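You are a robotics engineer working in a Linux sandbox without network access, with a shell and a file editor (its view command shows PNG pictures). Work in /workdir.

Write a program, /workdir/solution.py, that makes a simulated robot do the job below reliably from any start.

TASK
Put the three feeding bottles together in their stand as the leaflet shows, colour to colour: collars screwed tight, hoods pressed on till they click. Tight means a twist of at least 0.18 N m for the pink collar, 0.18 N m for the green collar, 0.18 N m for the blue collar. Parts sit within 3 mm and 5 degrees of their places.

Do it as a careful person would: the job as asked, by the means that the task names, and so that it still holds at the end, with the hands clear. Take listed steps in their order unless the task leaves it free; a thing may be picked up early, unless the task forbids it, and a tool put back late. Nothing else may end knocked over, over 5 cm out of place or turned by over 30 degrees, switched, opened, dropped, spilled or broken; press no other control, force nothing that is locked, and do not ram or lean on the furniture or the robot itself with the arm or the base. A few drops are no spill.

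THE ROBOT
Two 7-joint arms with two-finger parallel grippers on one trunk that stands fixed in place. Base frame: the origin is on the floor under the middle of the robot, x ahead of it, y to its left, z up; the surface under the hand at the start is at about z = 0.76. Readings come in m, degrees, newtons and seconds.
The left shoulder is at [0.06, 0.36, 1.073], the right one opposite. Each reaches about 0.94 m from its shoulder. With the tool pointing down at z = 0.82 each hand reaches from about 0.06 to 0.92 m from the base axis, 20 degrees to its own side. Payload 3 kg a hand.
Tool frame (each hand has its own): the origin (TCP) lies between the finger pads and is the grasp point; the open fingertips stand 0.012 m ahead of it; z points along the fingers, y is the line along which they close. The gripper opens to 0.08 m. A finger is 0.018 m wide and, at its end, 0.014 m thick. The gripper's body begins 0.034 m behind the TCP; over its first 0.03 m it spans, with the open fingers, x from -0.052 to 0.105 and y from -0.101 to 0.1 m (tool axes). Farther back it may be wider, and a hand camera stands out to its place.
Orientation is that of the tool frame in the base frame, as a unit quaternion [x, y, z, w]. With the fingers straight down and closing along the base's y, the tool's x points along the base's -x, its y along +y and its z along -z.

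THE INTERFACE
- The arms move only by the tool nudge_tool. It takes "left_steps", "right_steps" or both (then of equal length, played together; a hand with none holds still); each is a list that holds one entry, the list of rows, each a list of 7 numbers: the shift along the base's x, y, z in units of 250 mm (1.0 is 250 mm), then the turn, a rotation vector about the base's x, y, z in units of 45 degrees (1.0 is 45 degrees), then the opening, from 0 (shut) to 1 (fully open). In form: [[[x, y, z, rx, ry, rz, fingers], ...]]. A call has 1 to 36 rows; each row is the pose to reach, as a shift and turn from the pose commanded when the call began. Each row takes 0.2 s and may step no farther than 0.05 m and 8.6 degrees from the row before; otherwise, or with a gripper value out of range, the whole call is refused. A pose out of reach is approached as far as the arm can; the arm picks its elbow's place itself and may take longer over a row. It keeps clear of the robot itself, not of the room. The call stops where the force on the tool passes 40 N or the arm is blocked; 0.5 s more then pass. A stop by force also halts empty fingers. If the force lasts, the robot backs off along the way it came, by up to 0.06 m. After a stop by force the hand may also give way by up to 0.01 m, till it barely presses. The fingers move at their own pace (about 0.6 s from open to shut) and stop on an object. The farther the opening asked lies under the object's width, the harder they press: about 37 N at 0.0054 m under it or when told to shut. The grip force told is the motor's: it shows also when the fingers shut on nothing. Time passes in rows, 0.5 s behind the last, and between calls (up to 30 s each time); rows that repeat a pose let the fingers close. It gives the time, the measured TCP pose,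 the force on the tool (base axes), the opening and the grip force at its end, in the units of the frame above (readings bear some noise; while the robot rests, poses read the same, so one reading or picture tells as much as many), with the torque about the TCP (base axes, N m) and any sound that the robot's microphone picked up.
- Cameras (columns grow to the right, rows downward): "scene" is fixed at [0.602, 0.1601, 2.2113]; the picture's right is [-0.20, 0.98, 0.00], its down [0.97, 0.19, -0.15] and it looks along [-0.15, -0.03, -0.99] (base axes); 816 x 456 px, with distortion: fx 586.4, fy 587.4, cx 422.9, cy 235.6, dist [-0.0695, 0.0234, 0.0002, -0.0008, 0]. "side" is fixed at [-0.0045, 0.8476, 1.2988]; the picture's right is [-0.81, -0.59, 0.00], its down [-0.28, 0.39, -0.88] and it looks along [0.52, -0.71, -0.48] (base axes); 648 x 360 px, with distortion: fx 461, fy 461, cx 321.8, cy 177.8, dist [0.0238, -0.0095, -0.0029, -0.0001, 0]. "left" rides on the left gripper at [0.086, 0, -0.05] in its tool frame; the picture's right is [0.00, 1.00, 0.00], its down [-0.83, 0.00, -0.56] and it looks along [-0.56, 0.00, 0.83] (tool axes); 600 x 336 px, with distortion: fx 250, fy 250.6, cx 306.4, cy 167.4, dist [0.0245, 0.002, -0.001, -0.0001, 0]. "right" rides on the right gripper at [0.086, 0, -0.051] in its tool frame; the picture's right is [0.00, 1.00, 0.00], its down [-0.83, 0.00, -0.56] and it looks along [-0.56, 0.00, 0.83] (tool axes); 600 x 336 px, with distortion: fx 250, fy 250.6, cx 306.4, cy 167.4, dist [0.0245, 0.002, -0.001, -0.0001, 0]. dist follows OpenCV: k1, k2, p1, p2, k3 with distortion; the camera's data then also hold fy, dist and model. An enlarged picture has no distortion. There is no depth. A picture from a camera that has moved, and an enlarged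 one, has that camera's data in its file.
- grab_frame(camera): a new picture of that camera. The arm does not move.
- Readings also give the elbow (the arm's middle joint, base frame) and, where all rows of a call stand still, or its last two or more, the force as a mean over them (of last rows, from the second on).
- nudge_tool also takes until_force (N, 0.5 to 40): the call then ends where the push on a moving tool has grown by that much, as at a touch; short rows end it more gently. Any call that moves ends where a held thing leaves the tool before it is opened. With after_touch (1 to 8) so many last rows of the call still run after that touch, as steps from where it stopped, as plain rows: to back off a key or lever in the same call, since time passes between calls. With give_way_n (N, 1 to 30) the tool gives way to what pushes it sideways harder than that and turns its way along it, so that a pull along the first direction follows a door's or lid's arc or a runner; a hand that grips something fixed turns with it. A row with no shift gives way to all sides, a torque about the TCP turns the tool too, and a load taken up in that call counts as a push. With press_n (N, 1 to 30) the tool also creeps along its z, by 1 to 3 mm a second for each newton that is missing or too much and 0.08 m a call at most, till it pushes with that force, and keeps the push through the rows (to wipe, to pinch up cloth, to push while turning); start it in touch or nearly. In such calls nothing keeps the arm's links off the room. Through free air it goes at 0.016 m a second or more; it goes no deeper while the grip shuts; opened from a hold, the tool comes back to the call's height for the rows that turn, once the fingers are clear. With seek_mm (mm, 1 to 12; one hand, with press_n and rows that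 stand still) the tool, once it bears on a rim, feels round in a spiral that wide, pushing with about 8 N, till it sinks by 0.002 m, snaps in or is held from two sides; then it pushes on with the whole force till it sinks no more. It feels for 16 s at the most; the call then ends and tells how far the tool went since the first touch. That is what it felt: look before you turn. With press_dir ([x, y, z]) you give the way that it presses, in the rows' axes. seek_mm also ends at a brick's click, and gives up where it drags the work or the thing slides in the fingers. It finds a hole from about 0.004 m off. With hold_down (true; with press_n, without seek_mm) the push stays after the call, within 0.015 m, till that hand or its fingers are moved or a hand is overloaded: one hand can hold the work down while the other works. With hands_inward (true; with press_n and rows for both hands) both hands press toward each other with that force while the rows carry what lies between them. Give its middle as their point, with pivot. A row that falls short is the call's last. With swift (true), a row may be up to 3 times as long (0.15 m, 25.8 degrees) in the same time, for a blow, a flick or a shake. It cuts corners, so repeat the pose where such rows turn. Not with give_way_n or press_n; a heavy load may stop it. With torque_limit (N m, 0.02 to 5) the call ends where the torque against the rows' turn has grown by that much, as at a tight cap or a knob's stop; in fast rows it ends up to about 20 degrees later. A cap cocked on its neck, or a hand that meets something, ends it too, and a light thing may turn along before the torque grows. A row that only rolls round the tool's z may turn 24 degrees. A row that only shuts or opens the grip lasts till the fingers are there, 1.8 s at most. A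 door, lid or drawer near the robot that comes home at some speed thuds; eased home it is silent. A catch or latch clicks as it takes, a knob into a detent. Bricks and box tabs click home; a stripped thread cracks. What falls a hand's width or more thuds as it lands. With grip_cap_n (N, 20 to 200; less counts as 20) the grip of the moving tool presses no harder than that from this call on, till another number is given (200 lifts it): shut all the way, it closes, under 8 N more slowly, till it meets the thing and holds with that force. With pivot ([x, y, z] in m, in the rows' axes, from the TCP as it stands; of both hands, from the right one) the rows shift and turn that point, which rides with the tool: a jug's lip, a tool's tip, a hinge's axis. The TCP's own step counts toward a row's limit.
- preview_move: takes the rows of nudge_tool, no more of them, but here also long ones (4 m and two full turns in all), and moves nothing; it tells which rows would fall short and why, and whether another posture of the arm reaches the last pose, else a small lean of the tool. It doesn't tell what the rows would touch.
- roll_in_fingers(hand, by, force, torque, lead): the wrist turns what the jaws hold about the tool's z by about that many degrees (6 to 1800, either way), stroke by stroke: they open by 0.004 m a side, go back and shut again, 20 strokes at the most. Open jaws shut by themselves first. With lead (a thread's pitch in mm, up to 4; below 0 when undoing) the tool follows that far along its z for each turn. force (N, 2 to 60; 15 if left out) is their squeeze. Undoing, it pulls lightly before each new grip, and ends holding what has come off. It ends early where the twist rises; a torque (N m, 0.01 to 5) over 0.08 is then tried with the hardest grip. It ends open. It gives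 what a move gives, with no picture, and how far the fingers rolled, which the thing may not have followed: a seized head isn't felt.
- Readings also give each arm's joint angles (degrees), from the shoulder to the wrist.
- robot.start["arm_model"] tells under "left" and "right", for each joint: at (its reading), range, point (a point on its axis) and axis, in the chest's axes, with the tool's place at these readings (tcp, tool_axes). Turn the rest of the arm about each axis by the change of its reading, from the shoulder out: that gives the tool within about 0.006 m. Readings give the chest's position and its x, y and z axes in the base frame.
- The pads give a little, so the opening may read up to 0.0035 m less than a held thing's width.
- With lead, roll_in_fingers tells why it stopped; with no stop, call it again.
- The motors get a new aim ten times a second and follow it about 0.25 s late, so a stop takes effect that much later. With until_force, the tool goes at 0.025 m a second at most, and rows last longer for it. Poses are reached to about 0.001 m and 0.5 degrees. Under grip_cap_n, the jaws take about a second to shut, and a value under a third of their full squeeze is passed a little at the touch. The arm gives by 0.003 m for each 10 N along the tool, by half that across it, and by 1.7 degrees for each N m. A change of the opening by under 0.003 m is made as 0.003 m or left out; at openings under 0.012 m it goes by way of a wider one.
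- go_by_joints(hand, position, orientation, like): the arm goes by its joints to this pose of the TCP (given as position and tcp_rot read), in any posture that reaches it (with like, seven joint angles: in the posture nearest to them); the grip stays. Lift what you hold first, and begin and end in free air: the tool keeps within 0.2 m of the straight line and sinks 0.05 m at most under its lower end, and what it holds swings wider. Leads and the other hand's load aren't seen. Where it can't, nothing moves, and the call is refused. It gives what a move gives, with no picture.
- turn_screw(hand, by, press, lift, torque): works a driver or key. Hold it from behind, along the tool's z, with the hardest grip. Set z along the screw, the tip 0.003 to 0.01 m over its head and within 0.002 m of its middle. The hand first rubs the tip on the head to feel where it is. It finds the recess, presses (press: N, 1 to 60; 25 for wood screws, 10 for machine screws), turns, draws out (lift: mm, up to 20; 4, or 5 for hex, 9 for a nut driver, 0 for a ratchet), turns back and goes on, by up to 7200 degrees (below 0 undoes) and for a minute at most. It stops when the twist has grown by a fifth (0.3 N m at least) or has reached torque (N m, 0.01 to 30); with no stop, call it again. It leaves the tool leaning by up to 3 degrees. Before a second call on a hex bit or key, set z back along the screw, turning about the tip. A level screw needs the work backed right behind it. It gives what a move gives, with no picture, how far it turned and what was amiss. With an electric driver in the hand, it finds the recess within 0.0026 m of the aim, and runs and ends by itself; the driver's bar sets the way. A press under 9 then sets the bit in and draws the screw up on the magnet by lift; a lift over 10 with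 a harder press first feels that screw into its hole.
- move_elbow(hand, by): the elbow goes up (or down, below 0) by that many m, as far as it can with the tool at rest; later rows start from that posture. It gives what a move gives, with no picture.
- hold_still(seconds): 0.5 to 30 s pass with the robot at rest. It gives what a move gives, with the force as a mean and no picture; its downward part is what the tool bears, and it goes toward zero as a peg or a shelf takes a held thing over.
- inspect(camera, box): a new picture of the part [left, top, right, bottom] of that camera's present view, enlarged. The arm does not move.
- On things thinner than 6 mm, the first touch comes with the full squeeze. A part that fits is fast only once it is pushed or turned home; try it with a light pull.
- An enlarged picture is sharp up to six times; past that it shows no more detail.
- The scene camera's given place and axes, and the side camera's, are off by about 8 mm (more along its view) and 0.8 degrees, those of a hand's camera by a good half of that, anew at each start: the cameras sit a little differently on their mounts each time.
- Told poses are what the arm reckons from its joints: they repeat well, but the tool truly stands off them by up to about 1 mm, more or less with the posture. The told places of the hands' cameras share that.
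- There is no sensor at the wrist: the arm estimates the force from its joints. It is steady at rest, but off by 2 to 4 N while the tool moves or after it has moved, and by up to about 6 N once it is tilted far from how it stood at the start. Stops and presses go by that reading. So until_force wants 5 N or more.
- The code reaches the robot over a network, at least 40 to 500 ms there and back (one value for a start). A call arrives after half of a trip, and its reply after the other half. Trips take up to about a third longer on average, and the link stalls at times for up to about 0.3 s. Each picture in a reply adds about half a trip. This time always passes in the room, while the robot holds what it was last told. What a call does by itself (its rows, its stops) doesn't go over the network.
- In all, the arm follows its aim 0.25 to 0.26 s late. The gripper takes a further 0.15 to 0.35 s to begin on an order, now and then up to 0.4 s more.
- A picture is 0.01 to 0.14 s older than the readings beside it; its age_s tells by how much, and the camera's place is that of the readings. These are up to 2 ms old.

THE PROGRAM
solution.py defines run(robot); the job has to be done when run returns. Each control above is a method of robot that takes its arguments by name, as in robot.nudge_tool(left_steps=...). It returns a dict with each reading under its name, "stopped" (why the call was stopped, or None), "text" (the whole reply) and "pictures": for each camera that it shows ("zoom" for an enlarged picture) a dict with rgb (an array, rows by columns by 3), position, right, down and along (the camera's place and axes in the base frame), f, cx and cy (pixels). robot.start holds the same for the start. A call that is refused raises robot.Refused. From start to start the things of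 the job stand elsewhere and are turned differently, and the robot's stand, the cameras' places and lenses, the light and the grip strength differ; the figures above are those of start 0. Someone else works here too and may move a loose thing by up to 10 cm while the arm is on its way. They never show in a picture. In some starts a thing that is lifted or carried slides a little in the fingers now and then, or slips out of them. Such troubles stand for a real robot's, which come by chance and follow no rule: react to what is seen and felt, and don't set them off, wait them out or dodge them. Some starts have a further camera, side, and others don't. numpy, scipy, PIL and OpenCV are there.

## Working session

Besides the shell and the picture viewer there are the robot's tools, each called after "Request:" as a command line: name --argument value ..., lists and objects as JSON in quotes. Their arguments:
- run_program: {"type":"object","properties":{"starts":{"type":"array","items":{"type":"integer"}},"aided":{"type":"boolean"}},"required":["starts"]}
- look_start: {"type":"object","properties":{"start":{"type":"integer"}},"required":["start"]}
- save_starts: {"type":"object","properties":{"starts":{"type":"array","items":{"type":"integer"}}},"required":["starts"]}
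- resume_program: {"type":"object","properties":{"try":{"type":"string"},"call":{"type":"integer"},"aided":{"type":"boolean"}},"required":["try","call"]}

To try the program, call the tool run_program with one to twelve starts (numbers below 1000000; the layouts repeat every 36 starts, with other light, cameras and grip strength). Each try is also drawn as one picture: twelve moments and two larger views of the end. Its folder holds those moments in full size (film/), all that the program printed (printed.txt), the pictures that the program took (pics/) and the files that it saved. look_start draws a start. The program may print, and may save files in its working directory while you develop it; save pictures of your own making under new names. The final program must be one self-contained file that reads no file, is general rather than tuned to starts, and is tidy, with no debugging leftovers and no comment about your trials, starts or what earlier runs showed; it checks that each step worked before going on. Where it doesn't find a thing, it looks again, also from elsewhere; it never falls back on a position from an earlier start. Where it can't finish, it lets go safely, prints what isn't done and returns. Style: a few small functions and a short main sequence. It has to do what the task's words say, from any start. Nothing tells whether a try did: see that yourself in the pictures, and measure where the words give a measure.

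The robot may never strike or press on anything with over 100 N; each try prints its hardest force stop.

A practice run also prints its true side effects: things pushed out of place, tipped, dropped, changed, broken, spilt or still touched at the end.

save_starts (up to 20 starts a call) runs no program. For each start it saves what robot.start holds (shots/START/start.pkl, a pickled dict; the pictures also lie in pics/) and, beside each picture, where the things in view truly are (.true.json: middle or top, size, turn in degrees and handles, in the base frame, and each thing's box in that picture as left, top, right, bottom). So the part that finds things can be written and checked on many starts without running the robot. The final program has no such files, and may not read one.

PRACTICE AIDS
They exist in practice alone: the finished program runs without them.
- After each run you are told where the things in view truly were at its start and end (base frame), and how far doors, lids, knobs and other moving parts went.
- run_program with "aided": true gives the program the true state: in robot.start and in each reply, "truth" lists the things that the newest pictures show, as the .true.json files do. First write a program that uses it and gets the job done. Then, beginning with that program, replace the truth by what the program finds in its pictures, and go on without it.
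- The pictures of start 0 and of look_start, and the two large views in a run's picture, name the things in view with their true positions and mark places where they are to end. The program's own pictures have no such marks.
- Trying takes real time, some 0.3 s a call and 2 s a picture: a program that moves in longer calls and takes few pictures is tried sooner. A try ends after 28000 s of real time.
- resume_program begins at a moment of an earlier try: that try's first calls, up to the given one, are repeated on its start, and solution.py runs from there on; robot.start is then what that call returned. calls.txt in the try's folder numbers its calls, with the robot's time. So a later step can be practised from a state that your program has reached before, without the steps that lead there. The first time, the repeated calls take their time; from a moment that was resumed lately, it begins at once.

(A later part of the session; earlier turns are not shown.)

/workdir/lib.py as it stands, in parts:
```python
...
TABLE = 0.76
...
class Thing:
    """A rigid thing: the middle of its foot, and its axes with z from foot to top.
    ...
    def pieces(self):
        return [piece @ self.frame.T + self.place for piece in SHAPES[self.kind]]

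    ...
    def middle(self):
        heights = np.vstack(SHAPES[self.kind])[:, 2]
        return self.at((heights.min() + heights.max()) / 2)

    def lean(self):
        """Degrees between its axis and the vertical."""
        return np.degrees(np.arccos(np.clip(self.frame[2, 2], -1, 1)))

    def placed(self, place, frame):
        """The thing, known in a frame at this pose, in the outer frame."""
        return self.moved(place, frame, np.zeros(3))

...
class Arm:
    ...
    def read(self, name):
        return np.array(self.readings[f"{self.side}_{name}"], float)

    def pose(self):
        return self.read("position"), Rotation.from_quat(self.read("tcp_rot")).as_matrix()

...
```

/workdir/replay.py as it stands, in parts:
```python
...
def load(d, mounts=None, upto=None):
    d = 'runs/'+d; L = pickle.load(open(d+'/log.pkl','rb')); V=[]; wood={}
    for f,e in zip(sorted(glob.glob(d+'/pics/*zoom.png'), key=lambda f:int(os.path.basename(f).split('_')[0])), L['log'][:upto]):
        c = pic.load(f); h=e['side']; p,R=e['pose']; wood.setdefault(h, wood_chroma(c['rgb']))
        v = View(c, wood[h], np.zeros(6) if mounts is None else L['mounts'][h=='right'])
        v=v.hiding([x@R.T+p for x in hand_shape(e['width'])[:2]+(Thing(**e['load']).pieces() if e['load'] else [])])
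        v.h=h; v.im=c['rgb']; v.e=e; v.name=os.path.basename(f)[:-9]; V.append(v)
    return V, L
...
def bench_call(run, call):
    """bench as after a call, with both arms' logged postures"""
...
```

```bash
cd /workdir; cat replay.py t20.py t26.py t24.py
```

```text
from lib import *
import pic, truth, pickle, glob, time, sys, os, re
from PIL import Image
def overlay(view, things, scale=1):
    im = cv2.resize(view.im, None, fx=scale, fy=scale, interpolation=cv2.INTER_CUBIC)
    for t in things:
        p, n = view.outline(t)
        for u in (view.project(p)+.5)*scale-.5:
            if 0<=u[0]<im.shape[1]-1 and 0<=u[1]<im.shape[0]-1: im[int(round(u[1])), int(round(u[0]))] = (255,0,0)
    return im
def load(d, mounts=None, upto=None):
    d = 'runs/'+d; L = pickle.load(open(d+'/log.pkl','rb')); V=[]; wood={}
    for f,e in zip(sorted(glob.glob(d+'/pics/*zoom.png'), key=lambda f:int(os.path.basename(f).split('_')[0])), L['log'][:upto]):
        c = pic.load(f); h=e['side']; p,R=e['pose']; wood.setdefault(h, wood_chroma(c['rgb']))
        v = View(c, wood[h], np.zeros(6) if mounts is None else L['mounts'][h=='right'])
        v=v.hiding([x@R.T+p for x in hand_shape(e['width'])[:2]+(Thing(**e['load']).pieces() if e['load'] else [])])
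        v.h=h; v.im=c['rgb']; v.e=e; v.name=os.path.basename(f)[:-9]; V.append(v)
    return V, L
def sheet(ims, cols, out='v/a.png'):
    ims = list(ims); ims += [np.zeros_like(ims[0])]*(-len(ims)%cols)
    Image.fromarray(np.vstack([np.hstack(ims[k:k+cols]) for k in range(0,len(ims),cols)])).save(out)
def true_things(s, T=None):
    out=[]
    for t in (T or truth.things(s%36)):
        n=t['name']; c=np.array(t['centre'])
        if n=='vent tube' or n=='bottle stand' or 'leaflet' in n: continue
        kind=n.split()[-1]; col='amber' if kind=='teat' else n.split()[0]
        out.append(Thing(kind,col,np.array([c[0],c[1],TABLE]),np.eye(3)))
    return out
def crop(v, t, half=40, scale=4, tint=False, reach=3):
    c=np.int32(v.project(t.middle())); pad=200
    src = v.im if not tint else np.repeat(np.uint8(np.clip(v.tints[t.colour]*100,0,255))[...,None],3,2)
    im=cv2.copyMakeBorder(src,pad,pad,pad,pad,cv2.BORDER_CONSTANT)
    c=np.clip(c,-pad+half,np.array(v.rgb.shape[1::-1])+pad-half-1)
    im=cv2.resize(im[c[1]+pad-half:c[1]+pad+half,c[0]+pad-half:c[0]+pad+half],None,fx=scale,fy=scale,interpolation=cv2.INTER_CUBIC)
    p,n=v.outline(t)
    def dot(u,col):
        u=(u-c+half+.5)*scale-.5
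        if 0<=u[0]<im.shape[1]-1 and 0<=u[1]<im.shape[0]-1: im[int(u[1]):int(u[1])+2,int(u[0]):int(u[0])+2]=col
    for u in v.project(p): dot(u,(255,0,0))
    pts,gaps,_=v.edges(t,reach)
    for q,g in zip(pts,gaps):
        k=np.argmin(np.linalg.norm(p-q,axis=1))
        if np.isfinite(g): dot(v.project(q)+g*n[k],(255,255,0))
    return im
def edgeplot(v, things, scale=2, reach=6):
    im=cv2.resize(v.im,None,fx=scale,fy=scale,interpolation=cv2.INTER_CUBIC)
    def dot(u,col):
        u=(u+.5)*scale-.5
        if 0<=u[0]<im.shape[1]-1 and 0<=u[1]<im.shape[0]-1: im[int(u[1]):int(u[1])+2,int(u[0]):int(u[0])+2]=col
    for t in things:
        p,n=v.outline(t)
        for u in v.project(p): dot(u,(255,0,0))
        pts,gaps,_=v.edges(t,reach)
        for q,g in zip(pts,gaps):
            k=np.argmin(np.linalg.norm(p-q,axis=1))
            if np.isfinite(g): dot(v.project(q)+g*n[k],(255,255,0))
    return im
def things_of(e):
    s=e['state']; T=[Thing(**t) for t in s['fixtures']+s['loose']+sum(s['stacks'].values(),[])]
    rings=[t for t in T if t.kind=='ring']
    return T+[replace(r,kind='stand',colour='white') for r in rings[1:2]]
def same(v, f=600, size=(300,400), c=(150,60)):
    M=np.array([[f/v.f,0,c[0]-f/v.f*v.centre[0]],[0,f/v.f,c[1]-f/v.f*v.centre[1]]])
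    return cv2.warpAffine(v.im,M,size,flags=cv2.INTER_CUBIC)
class _Fake:
    class Refused(Exception): pass
    def __init__(s,n): s.start=truth.start(n%36)
def bench_at(run, i):
    """bench as at look i of a run (other arm: its last logged posture or lookout)"""
    L=pickle.load(open(f'runs/{run}/log.pkl','rb')); e=L['log'][i]; s=e['state']; b=Bench(_Fake(int(run.split('start')[1])))
    T=lambda d: d and Thing(**d)
    b.table=s['table']; b.fixtures=[T(d) for d in s['fixtures']]; b.loose=[T(d) for d in s['loose']]; b.stacks={c:[T(d) for d in v] for c,v in s['stacks'].items()}
    for a,m,w,l in zip(b.arms,s['mounts'],s['woods'],s['loads']):
        a.mount,a.wood,a.load=m,w,T(l)
        if a.side==e['side']: put(a,e['q'])
        else: put(a,b.lookout(a,LOOKOUTS[a.side][0]).posture)
    return b
def put(a,q):
    _,_,p,R=a.chain.forward(np.array(q)[None]); a.readings[a.side+'_joint angles']=np.degrees(q); a.readings[a.side+'_position']=p[0]; a.readings[a.side+'_tcp_rot']=Rotation.from_matrix(R[0]).as_quat()
def explain(b, arm, goal, start=None):
    other=b.other(arm); room=b.room(); path=np.linspace(arm.posture() if start is None else start,goal.posture,24)
    print('q',np.degrees(path[[0,-1]]).round().astype(int).tolist())
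    print('room',(room.margin(arm,path,arm.width(),arm.load)*1000).round().astype(int).tolist())
    print('balls',((room.gap(balls(arm,path)[:,:8],.1)-BALL).min(0)*1000).round().astype(int).tolist())
    print('other',(apart(balls(arm,path),balls(other,other.posture()[None]))*1000).round().astype(int).tolist())
def bench_call(run, call):
    """bench as after a call, with both arms' logged postures"""
    L=pickle.load(open(f'runs/{run}/log.pkl','rb')); S=L['states']; s=pickle.loads(S[max(k for k in S if k<=call)]); b=Bench(_Fake(int(run.split('start')[1])))
    T=lambda d: d and Thing(**d)
    b.table=s['table']; b.fixtures=[T(d) for d in s['fixtures']]; b.loose=[T(d) for d in s['loose']]; b.stacks={c:[T(d) for d in v] for c,v in s['stacks'].items()}
    for a,m,w,l,g in zip(b.arms,s['mounts'],s['woods'],s['loads'],s.get('swings',(0,0))): a.mount,a.wood,a.load,a.swings=m,w,T(l),g
    for l in open(f'runs/{run}/trace.txt'):
        m=re.match(r' *(\d+) +\S+ +([lr]) .* w (\S+) .*q (\[.*\])',l)
        if m and int(m[1])<=call:
            a=b.arms[m[2]=='r']; put(a,np.radians(eval(m[4]))); a.readings[a.side+'_gripper_width']=float(m[3])
    return b
# looks with the bench's things overlaid: t20.py cols RUN:idx ...
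from t16 import *
def show(run,i,W=600,H=400):
    v,=views_of(run,[i]); b=bench_at(run,i); e=v.e
    k=min(W/v.im.shape[1],H/v.im.shape[0]); im=cv2.resize(v.im,None,fx=k,fy=k,interpolation=cv2.INTER_CUBIC)
    T=[(t,(255,0,0)) for t in b.things()]+[(Thing(**e['state']['loads'][e['side']=='right']).placed(*e['pose']),(0,255,0))]*bool(e['load']) if e['load'] else [(t,(255,0,0)) for t in b.things()]
    for t,col in T:
        for u in (v.project(v.outline(t)[0])+.5)*k-.5:
            if 0<=u[0]<im.shape[1]-1 and 0<=u[1]<im.shape[0]-1: im[int(round(u[1])),int(round(u[0]))]=col
    out=np.zeros((H,W,3),np.uint8); out[:im.shape[0],:im.shape[1]]=im[:H,:W]
    cv2.putText(out,f'{run[-3:]}:{i} {e["who"]} c{e["call"]}',(5,15),0,.55,(255,255,255),2)
    return out
def runname(a,base=os.environ.get('R','029')): return f'{base}_start'+a if 'start' not in a else a
if __name__=='__main__':
    sheet([show(runname(a.split(':')[0]),int(a.split(':')[1])) for a in sys.argv[2:]],int(sys.argv[1]))
# replay all surveys of runs with the present code
from t16 import *
def groups(L):
    out=[]
    for i,e in enumerate(L):
        if e['who']=='overview':
            if out and (out[-1][-1]==i-1 or len(out)==1 and len(out[0])==5 and all(x['who']=='calibrate' for x in L[5:i])) and len(out[-1])<9 and not (len(out[-1])==5 and abs(e['pose'][0][0]-.52)<.01): out[-1].append(i)
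            else: out.append([i])
    return [g for g in out if len(g)>=5]
def brief(p): return '%s%s(%d,%d,%d)%d°%.2f'%(p.colour[0]*(p.colour in COLOURS),p.kind[:2],*(p.middle()*1000-[0,0,760]),p.lean(),p.match)
def replay_survey(run,idx,first=False):
    V=views_of(run,idx); b=bench_at(run,idx[0] if not first else 11); t0=time.time()
    before=[len(s)-1 for s in b.stacks.values()]; b.note_furniture(V[:5]); tops=[]
    for st in b.stacks.values():
        if st[1:]: t=seen_top(st,V[:5]); tops.append('%.2f/%.0f'%(t.match,1000*np.linalg.norm((t.middle()-st[0].place)[:2])))
        else: tops.append('abs%.2f'%seen_top(st+[seated('bottle',st)],V).match)
    b.note_stacks(V[:5]); b.note_parts(V)
    if b.missing(): b.note_perched(V)
    odd=[brief(p) for p in b.loose if p.match<.6 or p.kind!='tube' and p.lean()>20 or np.vstack(p.pieces())[:,2].min()>TABLE+.005]
    print(run[-2:],idx[0],len(idx),before,[len(s)-1 for s in b.stacks.values()],*tops,{c:round(t.lean()) for c,t in b.leaning.items()} or '',*odd,list(b.missing()) or '','%.0fs'%(time.time()-t0),flush=True)
    return b,V
if __name__=='__main__':
  for a in sys.argv[1:]:
    s,_,ks=a.partition(':'); run=os.environ.get('R','029')+'_start'+s; G=groups(pickle.load(open(f'runs/{run}/log.pkl','rb'))['log'])
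    for k in eval(ks+',') if ks else range(len(G)):
        if k<len(G): replay_survey(run,G[k],k==0)
# lower(): per kind, height of the load's foot over its seat at each call; note_top matches
from replay import *
R=os.environ.get('R','029')
for d in sorted(glob.glob(f'runs/{R}_*')):
    L=pickle.load(open(d+'/log.pkl','rb')); S=L['states']; lines=open(d+'/trace.txt').read().split('\n'); out=[]; kind=None; tops=[]
    for k,l in enumerate(lines):
        if '== add' in l: kind=l.split()[4]; tops=[]
        if 'fit note_top' in l: tops.append(l.split('match ')[1][:4])
        if '== lower' in l and kind in sys.argv[1:]:
            s=kind[0]+'('+','.join(t[1:] for t in tops)+')'
            for m in lines[k+1:]:
                g=re.match(r' *(\d+) +\S+ +([lr]) (\w+) (\{.*\})? *(\[.*?\]) F (\[.*?\])',m)
                if not g or g[3] not in('touch','press'): break
                st=pickle.loads(S[int(g[1])]); ld=st['loads'][g[2]=='r']
                if not ld: break
                b=bench_call(d[5:],int(g[1])) if 0 else None
                ax=np.array(ld['frame'])[:,2]; z=eval(g[5])[2]+np.array(ld['place'])@ax-TABLE-HANDLING[kind].seat
                s+=' %s%.1f%s'%('S' if 'seek' in m else 'P' if g[4] else '',z*1000,'!' if 'snap' in m else '')
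            out.append(s)
    print(d[-2:],' | '.join(out))
```

```bash
cd /workdir; for s in 54 55 56 57 58 59; do echo "--- $s"; grep '!!\|DROP' runs/030_start$s/trace.txt | grep -v '!! DROP' | cut -c1-110 | awk '{k=$0; sub(/^ *[0-9]+ +[0-9.]+ /,"",k); if(k!=p) print; else n++; p=k} END{print "repeats",n}'; done; R=030 python3 t24.py tube
```

```text
--- 54
  54   88.7 DROP green bottle 0.53 [0.5288, 0.2897, 1.0633] lean 0
  89  146.5 !! something on the table has moved
 183  298.4 !! the green bottle is not seen where it was
 217  358.7 DROP tube 0.14 [0.3914, 0.241, 0.9925] lean 80
 246  407.5 !! the fingers missed the tube
 304  517.4 !! the green bottle is not seen where it was
 499  868.6 DROP blue collar 0.00 [0.3599, 0.0955, 0.9694] lean 0
 713 1256.0 !! the blue hood does not go home
 746 1310.5 DROP blue hood 0.14 [0.3855, 0.0134, 1.0001] lean 0
repeats 2
--- 55
  35   67.8 DROP blue bottle 0.62 [0.4538, 0.2667, 0.9429] lean 0
  58  103.8 !! no bottle for the blue bottle is to be seen
 235  440.3 !! the pink bottle is not seen where it was
 279  527.1 DROP tube 0.14 [0.542, 0.2788, 0.9789] lean 84
 351  658.8 DROP teat 0.00 [0.6001, 0.0412, 0.9819] lean 0
 402  749.0 DROP green collar 0.00 [0.3476, -0.0904, 0.97] lean 0
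 670 1256.8 !! the pink collar is not seen where it was
 742 1401.4 DROP pink hood 0.87 [0.4065, 0.0825, 1.0171] lean 0
 774 1458.0 !! something on the table has moved
 889 1718.1 !! there is no room to put the pink hood down
repeats 36
--- 56
  75  145.3 DROP pink bottle 0.48 [0.6792, 0.37, 1.0933] lean 3
 135  255.7 DROP tube 0.21 [0.5285, 0.5496, 0.9824] lean 75
 163  308.4 !! the blue bottle is not seen where it was
 230  450.6 !! the green bottle is not seen where it was
 334  670.7 !! the pink bottle is not seen where it was
 473  944.6 DROP teat 0.78 [0.6062, 0.1988, 0.9765] lean 6
 487  970.5 !! no hand can get at the teat
 790 1567.9 DROP green hood 0.00 [0.5155, -0.1357, 0.9846] lean 0
repeats 6
--- 57
  54  108.9 DROP green bottle 0.55 [0.5697, 0.1794, 0.9412] lean 0
  68  132.9 !! no hand can get at the green bottle
 223  441.1 !! the pink bottle is not seen where it was
 257  510.7 DROP tube 0.08 [0.4428, 0.2955, 0.9815] lean 82
 313  619.8 DROP teat 0.05 [0.4972, -0.2625, 0.9829] lean 0
 374  728.2 DROP blue collar 0.00 [0.4628, -0.1919, 0.9702] lean 0
 567 1121.8 DROP blue hood 0.61 [0.6148, -0.1011, 1.0084] lean 0
repeats 4
--- 58
  35   62.9 DROP blue bottle 0.91 [0.5642, 0.0977, 0.9248] lean 0
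 166  268.2 DROP tube 0.10 [0.4713, 0.5517, 0.9805] lean 79
 202  328.6 !! the tube does not sit right over the blue ring
 261  428.0 !! the pink bottle is not seen where it was
 334  553.3 DROP teat 0.03 [0.6781, -0.1484, 0.983] lean 0
 353  582.7 !! the teat is not seen where it was
 495  815.7 DROP pink collar 0.57 [0.5925, 0.087, 1.002] lean 8
 583  965.6 !! the part slipped out of the fingers
 653 1108.3 !! the green bottle does not go home
 683 1152.2 !! no bottle for the green bottle is to be seen
 730 1240.3 !! the fingers met something at the green bottle
 752 1273.6 !! no bottle for the green bottle is to be seen
 866 1490.9 !! the hand met something at the pink bottle
 893 1540.8 !! the arm fell short of its aim
 973 1682.6 !! the hand met something at the pink bottle
 999 1727.1 !! the arm fell short of its aim
repeats 4
--- 59
  55  109.6 !! the green bottle slipped out of the fingers
  78  146.5 !! no bottle for the green bottle is to be seen
 188  366.6 DROP pink bottle 0.00 [0.3775, 0.6211, 0.967] lean 0
 240  463.7 DROP tube 0.11 [0.4805, 0.5539, 0.979] lean 80
 277  536.3 !! the blue bottle is not seen where it was
 544 1091.2 DROP pink collar 0.41 [0.4444, 0.0255, 0.9977] lean 0
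 565 1129.7 !! no hand can get at the pink collar
repeats 12
48 t(.97,.00) 13.6 | t(.00) 12.9 | t(.00) 12.4
49 t(.00,.00) 13.4 | t(.40) 13.2
50 t(.00,.00) 12.9 | t(.00) 13.1
51 
52 t(.00,.00) 13.3 | t(.67,.90) 13.0
53 t(.63) 12.6 | t(.00) 12.5
54 t(.00) 12.8 | t(.71) 12.9
55 t(.00) 12.7 | t(.97) 12.9
56 t(.72) 13.6 | t(.98) 13.4 | t(.00) 13.0
57 t(.73,.83) 12.6 | t(.50) 13.2
58 t(.97,.91) 14.0 | t(.95,.89) 13.0 | t(.97) 12.5
59 t(.43,.80) 13.9
```

```bash
cd /workdir; for s in 48 53 54 56 59 58; do grep -B3 '!! the .* is not seen where' runs/030_start$s/trace.txt | grep 'look\|note_top' | cut -c1-150 | sed "s/^/$s /" | head -6; done
```

```text
48  164  283.3 look 50 left line_up
48  164  283.3    fit note_top blue bottle moved [0.0, 0.0, 0.0] turned 0.0 match 0.00 [0.6379, 0.0861, 0.827]
48  273  475.4 look 84 left line_up
48  273  475.4    fit note_top pink bottle moved [0.0, 0.0, 0.0] turned 0.0 match 0.00 [0.4749, 0.1358, 0.827]
53  153  238.0 look 49 left line_up
53  153  238.0    fit note_top blue bottle moved [0.0, 0.0, 0.0] turned 0.0 match 0.00 [0.6424, 0.0054, 0.827]
53  238  381.9 look 76 left line_up
53  238  381.9    fit note_top green bottle moved [0.0, 0.0, 0.0] turned 0.0 match 0.00 [0.6214, 0.0875, 0.827]
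53  285  459.7 look 92 left line_up
53  285  459.7    fit note_top green bottle moved [0.0, 0.0, 0.0] turned 0.0 match 0.00 [0.6213, 0.0873, 0.827]
54  183  298.4 look 58 left line_up
54  183  298.4    fit note_top green bottle moved [0.0, 0.0, 0.0] turned 0.0 match 0.00 [0.507, 0.1413, 0.827]
54  304  517.4 look 98 left line_up
54  304  517.4    fit note_top green bottle moved [0.0, 0.0, 0.0] turned 0.0 match 0.00 [0.5056, 0.1403, 0.827]
54  351  603.7 look 114 left line_up
54  351  603.7    fit note_top green bottle moved [0.0, 0.0, 0.0] turned 0.0 match 0.00 [0.5056, 0.1403, 0.827]
56  163  308.4 look 50 left line_up
56  163  308.4    fit note_top blue bottle moved [3.5, 1.3, -0.0] turned 0.0 match 0.20 [0.588, 0.0791, 0.827]
56  230  450.6 look 72 left line_up
56  230  450.6    fit note_top green bottle moved [0.0, 0.0, 0.0] turned 0.0 match 0.00 [0.5793, 0.1634, 0.827]
56  267  529.5 look 84 left line_up
56  267  529.5    fit note_top green bottle moved [3.1, 0.2, -0.0] turned 0.0 match 0.00 [0.5825, 0.1637, 0.827]
59  277  536.3 look 104 right line_up
59  277  536.3    fit note_top blue bottle moved [0.0, 0.0, 0.0] turned 0.0 match 0.00 [0.4285, 0.0334, 0.827]
59  323  629.1 look 120 right line_up
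59  323  629.1    fit note_top blue bottle moved [4.3, 2.3, 0.0] turned 0.0 match 0.00 [0.4329, 0.0357, 0.827]
59  369  719.0 look 136 right line_up
59  369  719.0    fit note_top blue bottle moved [0.0, 0.0, 0.0] turned 0.0 match 0.00 [0.4287, 0.0335, 0.827]
58  261  428.0 look 82 left line_up
58  261  428.0    fit note_top pink bottle moved [0.0, 0.0, 0.0] turned 0.0 match 0.00 [0.6095, 0.2351, 0.827]
58  353  582.7 look 109 right pick
```

```bash
cd /workdir; R=030 python3 t20.py 3 48:50 48:49 53:49 54:58 56:50 59:104
```

```text
(no output)
```

View /workdir/v/a.png

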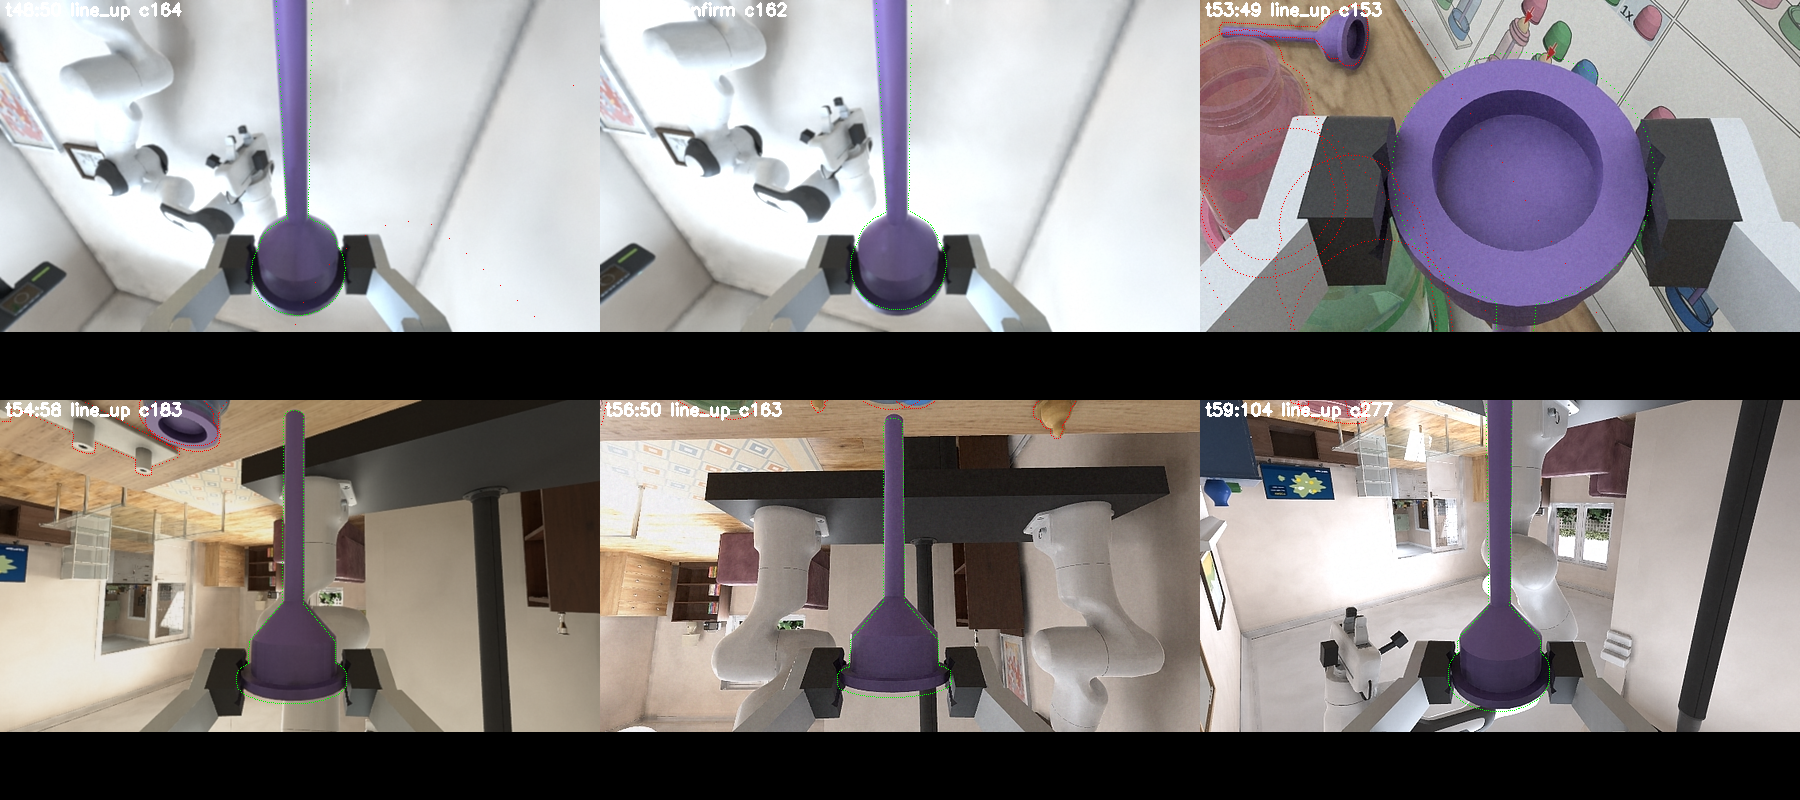

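```bash
cd /workdir; grep -n -A28 'def sight' src_bak_1730/*.py | cut -d- -f3- | cut -c1-170; cat t16.py | head -30; ls runs/030_start54; head -c 1500 runs/030_start54/printed.txt
```

```text
# surveys of a run: match of stack landmarks (present) and of absent ones; note_parts
from replay import *
import replay
def views_of(run, idx):
    d='runs/'+run; L=pickle.load(open(d+'/log.pkl','rb')); fs=sorted(glob.glob(d+'/pics/*zoom.png'), key=lambda f:int(os.path.basename(f).split('_')[0])); V=[]
    for i in idx:
        e=L['log'][i]; k=e['side']=='right'; c=pic.load(fs[i]); p,R=e['pose']
        v=View(c,e['state']['woods'][k],L['mounts'][k]).hiding([x@R.T+p for x in hand_shape(e['width'])[:2]+(Thing(**e['load']).pieces() if e['load'] else [])]); v.im=c['rgb']; v.e=e; V.append(v)
    return V
def surveys(run):
    L=pickle.load(open('runs/'+run+'/log.pkl','rb')); o=[i for i,e in enumerate(L['log']) if e['who']=='overview']
    return [o[k:k+5] for k in range(0,len(o),5)]
if __name__=='__main__':
  run=sys.argv[1]
  for k in map(int,sys.argv[2:]):
    idx=surveys(run)[k]; V=views_of(run,idx); b=bench_at(run,idx[-1]+(k==0)*7); t0=time.time()
    for a in b.arms: a.load=None
    b.note_furniture(V); print('survey',k,idx[0],[r.place[:2].round(4).tolist() for r in b.rings()], round(b.rings()[0].match,2))
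    for c,st in b.stacks.items():
        print(' ',c,len(st)-1,'top %.2f'%fit([landmark_of(st)],V)[0].match, end='; ')
        while st[1:] and fit([landmark_of(st)],V)[0].match<.2: st.pop()
        if len(st)<6:
            kind=KINDS[len(st)-1]; nxt=Thing(kind,{"tube": "purple", "teat": "amber"}.get(kind, c),np.append(st[0].place[:2],TABLE+HANDLING[kind].seat),np.eye(3))
            print('absent',kind,'%.2f'%fit([landmark_of(st+[nxt])],V)[0].match,'perched %.2f'%fit([replace(nxt,kind='flange' if kind=='tube' else kind,place=nxt.place+.005*UP)],V,FLOATS,.015)[0].match)
    b.note_parts(V); b.note_perched(V)
    print('  ',[(str(p),p.middle().round(3).tolist(),round(p.lean()),round(p.match,2)) for p in b.loose], dict(b.missing()), [b.stage(c) for c in COLOURS], round(time.time()-t0,1))
calls.txt
film
film.png
log.pkl
pics
printed.txt
solution.py
trace.txt
Trouble: DROP green bottle.
Trouble: something on the table has moved.
Trouble: the green bottle is not seen where it was.
Trouble: DROP tube.
Trouble: the fingers missed the tube.
Trouble: the green bottle is not seen where it was.
Trouble: the green bottle is not seen where it was.
Trouble: the green bottle is not seen where it was.
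Trouble: DROP blue collar.
The blue collar is tight at 0.77 N m.
The pink collar is tight at 0.46 N m.
Trouble: the blue hood does not go home.
Trouble: DROP blue hood.
Not done: the green bottle lacks its vent tube and all that comes after.
real 2381 sim 1429.2
```

```bash
cd /workdir; grep -n 'sight' src_bak_1730/*.py | cut -c1-200; grep -n -A24 'def line_up' src_bak_1730/j_skills.py | cut -c1-170
```

```text
src_bak_1730/f_arm.py:8:    load is the part that it holds and sight where that seems to be, both in the tool frame;
src_bak_1730/f_arm.py:19:        self.load = self.sight = self.wood = self.home = self.keep_off = None
src_bak_1730/f_arm.py:45:        self.load = self.sight = replace(load, place=load.at(along) * flat - along * axis, frame=axes)
src_bak_1730/f_arm.py:47:        self.sight = slip.placed(self.sight.place, self.sight.frame)
src_bak_1730/f_arm.py:50:        """How the load seems to have moved, in its own frame, since its sight was noted."""
src_bak_1730/f_arm.py:51:        soft, sight = self.load.kind == "teat", self.sight.placed(*self.pose())
src_bak_1730/f_arm.py:53:        return fit([model], [view.within(sight.place, sight.frame)], SINKS if soft else SLIPS, 0.012)[0]
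src_bak_1730/f_arm.py:60:            self.load, self.sight = (slip.placed(thing.place, thing.frame) for thing in (self.load, self.sight))
116:def line_up(bench, arm, colour):
117-    """Brings the load, upright, just over a stack, and gives the place of the tool at which it will be home."""
118-    how, poses = HANDLING[arm.load.kind], standing_poses(bench, arm, colour)
119-    if not poses:
120-        raise Trouble(f"the {arm.load} cannot be brought to the {colour} bottle")
121-    bench.go(arm, shifted(arm, poses[0], (how.clear + 0.07) * UP))
122-    view = bench.confirm(arm)
123-    for rounds in range(4):
124-        if not arm.check_load(view):
125-            break
126-        frame = aligning(arm.held().frame[:, 2], UP) @ arm.pose()[1]
127-        place = destination(bench, arm.load, colour).place - frame @ arm.load.place
128-        if rounds and np.linalg.norm((place - arm.pose()[0])[:2]) < 0.004:
129-            arm.glide(place + (how.clear + 0.008) * UP, frame)
130-            return place
131-        arm.glide(place + (how.clear + 0.025) * UP, frame)
132-        view = arm.look(arm.held(), *(bench.rings() if arm.load.kind == "bottle" else [landmark_of(bench.stacks[colour])]))
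133-        note_top(bench, colour, view)
134-    raise Trouble(f"the {arm.load} does not stay put in the fingers")
135-
136-
137-def lower(arm, home):
138-    """Lowers the load till it is in its place, or for a collar on its thread."""
139-    kind = arm.load.kind
140-    if kind == "tube":
```

```bash
cd /workdir; grep -h -o 'lean [0-9]*' runs/030_*/trace.txt | wc -l; for s in 48 49 50 51 52 53 54 55 56 57 58 59; do grep -h 'slipped' runs/030_start$s/trace.txt | sed "s/^/$s/"; done; grep -h 'slipped' runs/029_*/trace.txt | cut -c1-100; python3 - <<'E'
import json,glob
for s in (0,):
    print(open('shots/0/pics/000_scene.true.json').read()[:1500])
E
```

```text
44
52 346  676.7 !! the tube slipped out of the fingers
52 519 1012.2 !! the tube slipped out of the fingers
52 728 1395.2 !! the green collar slipped out of the fingers
58 583  965.6 !! the part slipped out of the fingers
59  55  109.6 !! the green bottle slipped out of the fingers
 378  597.6 !! the part slipped out of the fingers
 329  582.0 !! the tube slipped out of the fingers
 445  761.6 !! the teat slipped out of the fingers
 185  322.4 !! the blue bottle slipped out of the fingers
 341  587.7 !! the green bottle slipped out of the fingers
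 121  228.7 !! the tube slipped out of the fingers
 276  520.7 !! the teat slipped out of the fingers
  35   69.2 !! the blue bottle slipped out of the fingers
 140  237.0 !! the pink bottle slipped out of the fingers
{"time_s": 0.0, "things": [{"name": "bottle stand", "centre": [0.559, 0.127, 0.776], "size": [0.26, 0.088, 0.032], "yaw": -82.0, "tilt": 0, "foot_top_z": [0.76, 0.792], "box": [363, 276, 471, 317]}, {"name": "pink feeding bottle", "centre": [0.473, 0.332, 0.817], "size": [0.054, 0.054, 0.114], "yaw": 20.0, "tilt": 0, "foot_top_z": [0.76, 0.874], "box": [495, 263, 523, 289]}, {"name": "vent tube", "centre": [0.515, 0.51, 0.775], "size": [0.04, 0.038, 0.102], "yaw": -39.0, "tilt": 77, "foot_top_z": [0.745, 0.805], "box": [556, 287, 589, 325]}, {"name": "teat", "centre": [0.42, -0.057, 0.782], "size": [0.04, 0.04, 0.044], "yaw": 159.0, "tilt": 0, "foot_top_z": [0.76, 0.804], "box": [348, 219, 363, 235]}, {"name": "green feeding bottle", "centre": [0.429, 0.214, 0.817], "size": [0.054, 0.054, 0.114], "yaw": -25.0, "tilt": 0, "foot_top_z": [0.76, 0.874], "box": [470, 244, 476, 253]}, {"name": "vent tube", "centre": [0.34, 0.366, 0.768], "size": [0.04, 0.038, 0.102], "yaw": -126.0, "tilt": 78, "foot_top_z": [0.739, 0.797], "box": [509, 214, 543, 247]}, {"name": "teat", "centre": [0.386, -0.186, 0.782], "size": [0.04, 0.04, 0.044], "yaw": 40.0, "tilt": 0, "foot_top_z": [0.76, 0.804], "box": [300, 196, 317, 211]}, {"name": "blue feeding bottle", "centre": [0.418, 0.554, 0.817], "size": [0.054, 0.054, 0.114], "yaw": 87.0, "tilt": 0, "foot_top_z": [0.76, 0.874], "box": [587, 259, 621, 284]}, {"name": "vent tube", "centre": [0.581, 0.341, 0.771], "size": [0.04, 0.038, 0.102], "yaw": 146
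```

```bash
cd /workdir; for d in runs/028_* runs/029_* runs/030_*; do grep -H -B4 'slipped' $d/trace.txt | grep -v '!!\| look \|fit \|==' | tail -n 12 | sed 's/runs.//; s/.trace.txt//; s/ q \[.*//; s/F \[.*Tz [-0-9.]* */ /' | cut -c1-175 | grep -B1 'left the\|w 0.000'; done
```

```text
029_start37- 377  596.5   r jaws  [0.559, 0.1818, 0.892]  w 0.0469 
029_start37- 378  597.6   r press {'press_n': 20, 'torque_limit': 1.0} [0.5613, 0.1826, 0.8913]  -0.02 w 0.0 stopped in row 3 (right hand): the held thing left the tool; the c
029_start38- 327  580.9   l jaws  [0.665, 0.1591, 0.7841]  w 0.0112 
029_start38- 329  582.0   l rise  [0.6644, 0.1598, 0.8317]  w 0.0 stopped in row 2 (left hand): the held thing left the tool; the commanded pose is now the 
029_start40- 444  759.0   r rise  [0.4867, 0.2076, 1.1171]  w 0.0195 
029_start40- 445  761.6   r park  [0.4876, -0.1663, 1.1993]  w 0.0096 stopped (right hand): the held thing left the tool; the commanded pose is now the measured heard: thud
029_start41- 185  322.4   r go  [0.5129, 0.0576, 1.0657]  w 0.0 stopped (right hand): the held thing left the tool; the commanded pose is now the measured heard: thud
--
029_start41- 341  587.7   r go  [0.4377, 0.1492, 0.9805]  w 0.0 stopped (right hand): the held thing left the tool; the commanded pose is now the measured
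029_start42- 121  228.7   l go  [0.6249, 0.5243, 0.9852]  w 0.0 stopped (left hand): the held thing left the tool; the commanded pose is now the measured 
--
029_start42- 275  518.5   r rise  [0.4337, -0.1381, 0.9831]  w 0.0198 
029_start42- 276  520.7   r go  [0.4732, -0.0927, 0.9931]  w 0.0102 stopped (right hand): the held thing left the tool; the commanded pose is now the measured heard: thud
029_start44-  33   66.7   l jaws  [0.4932, 0.2646, 0.8722]  w 0.0392 
029_start44-  35   69.2   l rise  [0.4925, 0.2654, 1.073]  w 0.0326 stopped in row 8 (left hand): the held thing left the tool; the commanded pose is now the  heard: thud
029_start45- 139  234.5   l rise  [0.5239, 0.0933, 1.0693]  w 0.0384 
029_start45- 140  237.0   l park  [0.3928, 0.4827, 1.1651]  w 0.0252 stopped (left hand): the held thing left the tool; the commanded pose is now the measured  heard: thud
030_start52- 345  674.5   r jaws  [0.5044, -0.2871, 0.7857]  w 0.0374 
030_start52- 346  676.7   r rise  [0.504, -0.2872, 0.9546]  w 0.0316 stopped in row 8 (right hand): the held thing left the tool; the commanded pose is now the heard: thud
--
030_start52- 517 1010.7   l <genexpr>  [0.3824, 0.408, 0.9449]  w 0.0367 
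030_start52- 519 1012.2   l lay_down  [0.3819, 0.4083, 0.9416]  w 0.0228 stopped in row 1 (left hand): the held thing left the tool; the commanded pose is now the  heard: thud
--
030_start52- 727 1393.0   r rise  [0.2804, -0.0367, 0.9844]  w 0.0456 
030_start52- 728 1395.2   r <genexpr>  [0.3623, 0.0559, 1.0173]  w 0.0231 stopped (right hand): the held thing left the tool; the commanded pose is now the measured heard: thu
030_start58- 582  963.4   r take_collar  [0.5842, 0.1523, 0.9027]  w 0.0644 
030_start58- 583  965.6   r jaws  [0.5837, 0.1549, 0.9103]  w 0.0 stopped in row 2 (right hand): the held thing left the tool; the commanded pose is now the
030_start59-  54  107.9   l jaws  [0.2889, 0.3627, 0.8748]  w 0.0399 
030_start59-  55  109.6   l rise  [0.2887, 0.3625, 0.9701]  w 0.0277 stopped in row 4 (left hand): the held thing left the tool; the commanded pose is now the 
```

```bash
cd /workdir; cat > t28.py <<'E'
# where dropped parts came to rest
from replay import *
for d in sorted(glob.glob('runs/029_*')+glob.glob('runs/03[0-9]_*')):
    if len(sys.argv)>1 and d[5:8] not in sys.argv[1:]: continue
    L=pickle.load(open(d+'/log.pkl','rb')); S=L['states']; lines=open(d+'/trace.txt').read().split('\n')
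    for k,l in enumerate(lines):
        if not (' DROP' in l and '!!' not in l or '!!' in l and 'slipped' in l): continue
        c=int(l.split()[0]); cs=max(x for x in S if x<c); s0=pickle.loads(S[cs]); ld=[(i,x) for i,x in enumerate(s0['loads']) if x]
        if not ld: continue
        i,x=ld[0]; b=bench_call(d[5:],c); part=Thing(**x).placed(*b.arms[i].pose())
        nxt=[int(m.split()[0]) for m in lines[k+1:] if ('== pick' in m or '== add' in m or '== run_down' in m or '== tighten' in m)]
        s1=pickle.loads(S[min([x for x in S if x>nxt[0]] or [max(S)])]) if nxt else pickle.loads(S[max(S)])
        old=[Thing(**t) for t in s0['loose']]; new=[Thing(**t) for t in s1['loose']]
        new=[t for t in new if t.kind==part.kind and t.colour==part.colour and not any(o.kind==t.kind and np.linalg.norm(o.middle()-t.middle())<.012 for o in old)]
        tb=s0['table']; m=part.middle()
        print(d[5:8],d[-2:],'nat' if 'slipped' in l else 'del',part.kind,'h=%.2f'%(np.vstack(part.pieces())[:,2].min()-TABLE),'edge %.2f'%min(m[0]-tb[0][0],m[1]-tb[0][1],tb[1][1]-m[1]),'->',['d=%.2f lean %.0f z%.0f'%(np.linalg.norm((t.middle()-m)[:2]),t.lean(),1000*(np.vstack(t.pieces())[:,2].min()-TABLE)) for t in new] or 'LOST?')
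E
python3 t28.py | sort -k4,4 -s
```

```text
029 41 nat bottle h=0.18 edge 0.25 -> ['d=0.10 lean 84 z-8']
029 41 nat bottle h=0.10 edge 0.18 -> ['d=0.05 lean 61 z-1']
029 45 nat bottle h=0.28 edge 0.12 -> ['d=0.21 lean 94 z-2']
030 48 del bottle h=0.11 edge 0.12 -> ['d=0.08 lean 92 z-2']
030 49 del bottle h=0.10 edge 0.24 -> ['d=0.06 lean 99 z3']
030 50 del bottle h=0.11 edge 0.23 -> ['d=0.00 lean 1 z33']
030 51 del bottle h=0.14 edge 0.17 -> ['d=0.09 lean 93 z-1']
030 52 del bottle h=0.11 edge 0.21 -> ['d=0.10 lean 93 z-3']
030 54 del bottle h=0.24 edge 0.25 -> ['d=0.11 lean 87 z-4']
030 55 del bottle h=0.12 edge 0.13 -> LOST?
030 56 del bottle h=0.28 edge 0.25 -> ['d=0.15 lean 91 z0']
030 57 del bottle h=0.13 edge 0.24 -> ['d=0.09 lean 93 z-2']
030 58 del bottle h=0.10 edge 0.19 -> ['d=0.13 lean 87 z-5']
030 49 del collar h=0.20 edge 0.12 -> ['d=0.00 lean 0 z0']
030 50 del collar h=0.22 edge 0.22 -> ['d=0.01 lean 180 z0']
030 52 nat collar h=0.23 edge 0.13 -> ['d=0.01 lean 180 z0']
030 58 del collar h=0.23 edge 0.21 -> ['d=0.08 lean 0 z0']
030 59 del collar h=0.23 edge 0.22 -> ['d=0.11 lean 180 z0']
030 48 del hood h=0.22 edge 0.15 -> ['d=0.26 lean 98 z-1']
030 49 del hood h=0.24 edge 0.27 -> ['d=0.11 lean 105 z-2']
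030 54 del hood h=0.22 edge 0.12 -> ['d=0.01 lean 0 z0']
030 55 del hood h=0.24 edge 0.08 -> ['d=0.04 lean 13 z108']
030 57 del hood h=0.23 edge 0.29 -> ['d=0.00 lean 0 z0']
029 40 nat teat h=0.41 edge 0.16 -> LOST?
029 42 nat teat h=0.20 edge 0.10 -> ['d=0.01 lean 0 z0']
030 50 del teat h=0.20 edge 0.24 -> LOST?
030 52 del teat h=0.20 edge 0.34 -> ['d=0.01 lean 0 z0']
030 56 del teat h=0.19 edge 0.23 -> ['d=0.08 lean 116 z5']
030 57 del teat h=0.20 edge 0.17 -> ['d=0.00 lean 0 z0']
030 58 del teat h=0.20 edge 0.26 -> ['d=0.11 lean 113 z-0']
029 42 nat tube h=0.21 edge 0.18 -> ['d=0.10 lean 82 z-0']
030 48 del tube h=0.20 edge 0.07 -> ['d=0.12 lean 82 z-1']
030 50 del tube h=0.24 edge 0.24 -> LOST?
030 52 del tube h=0.20 edge 0.12 -> ['d=0.05 lean 81 z-1']
030 52 nat tube h=0.16 edge 0.12 -> LOST?
030 53 del tube h=0.19 edge 0.01 -> LOST?
030 54 del tube h=0.22 edge 0.12 -> ['d=0.02 lean 81 z0']
030 55 del tube h=0.21 edge 0.21 -> ['d=0.11 lean 82 z-0']
030 56 del tube h=0.20 edge 0.07 -> ['d=0.06 lean 84 z1']
030 57 del tube h=0.21 edge 0.12 -> ['d=0.12 lean 81 z-1']
030 58 del tube h=0.21 edge 0.09 -> ['d=0.02 lean 85 z0']
030 59 del tube h=0.21 edge 0.15 -> ['d=0.03 lean 77 z2']
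```

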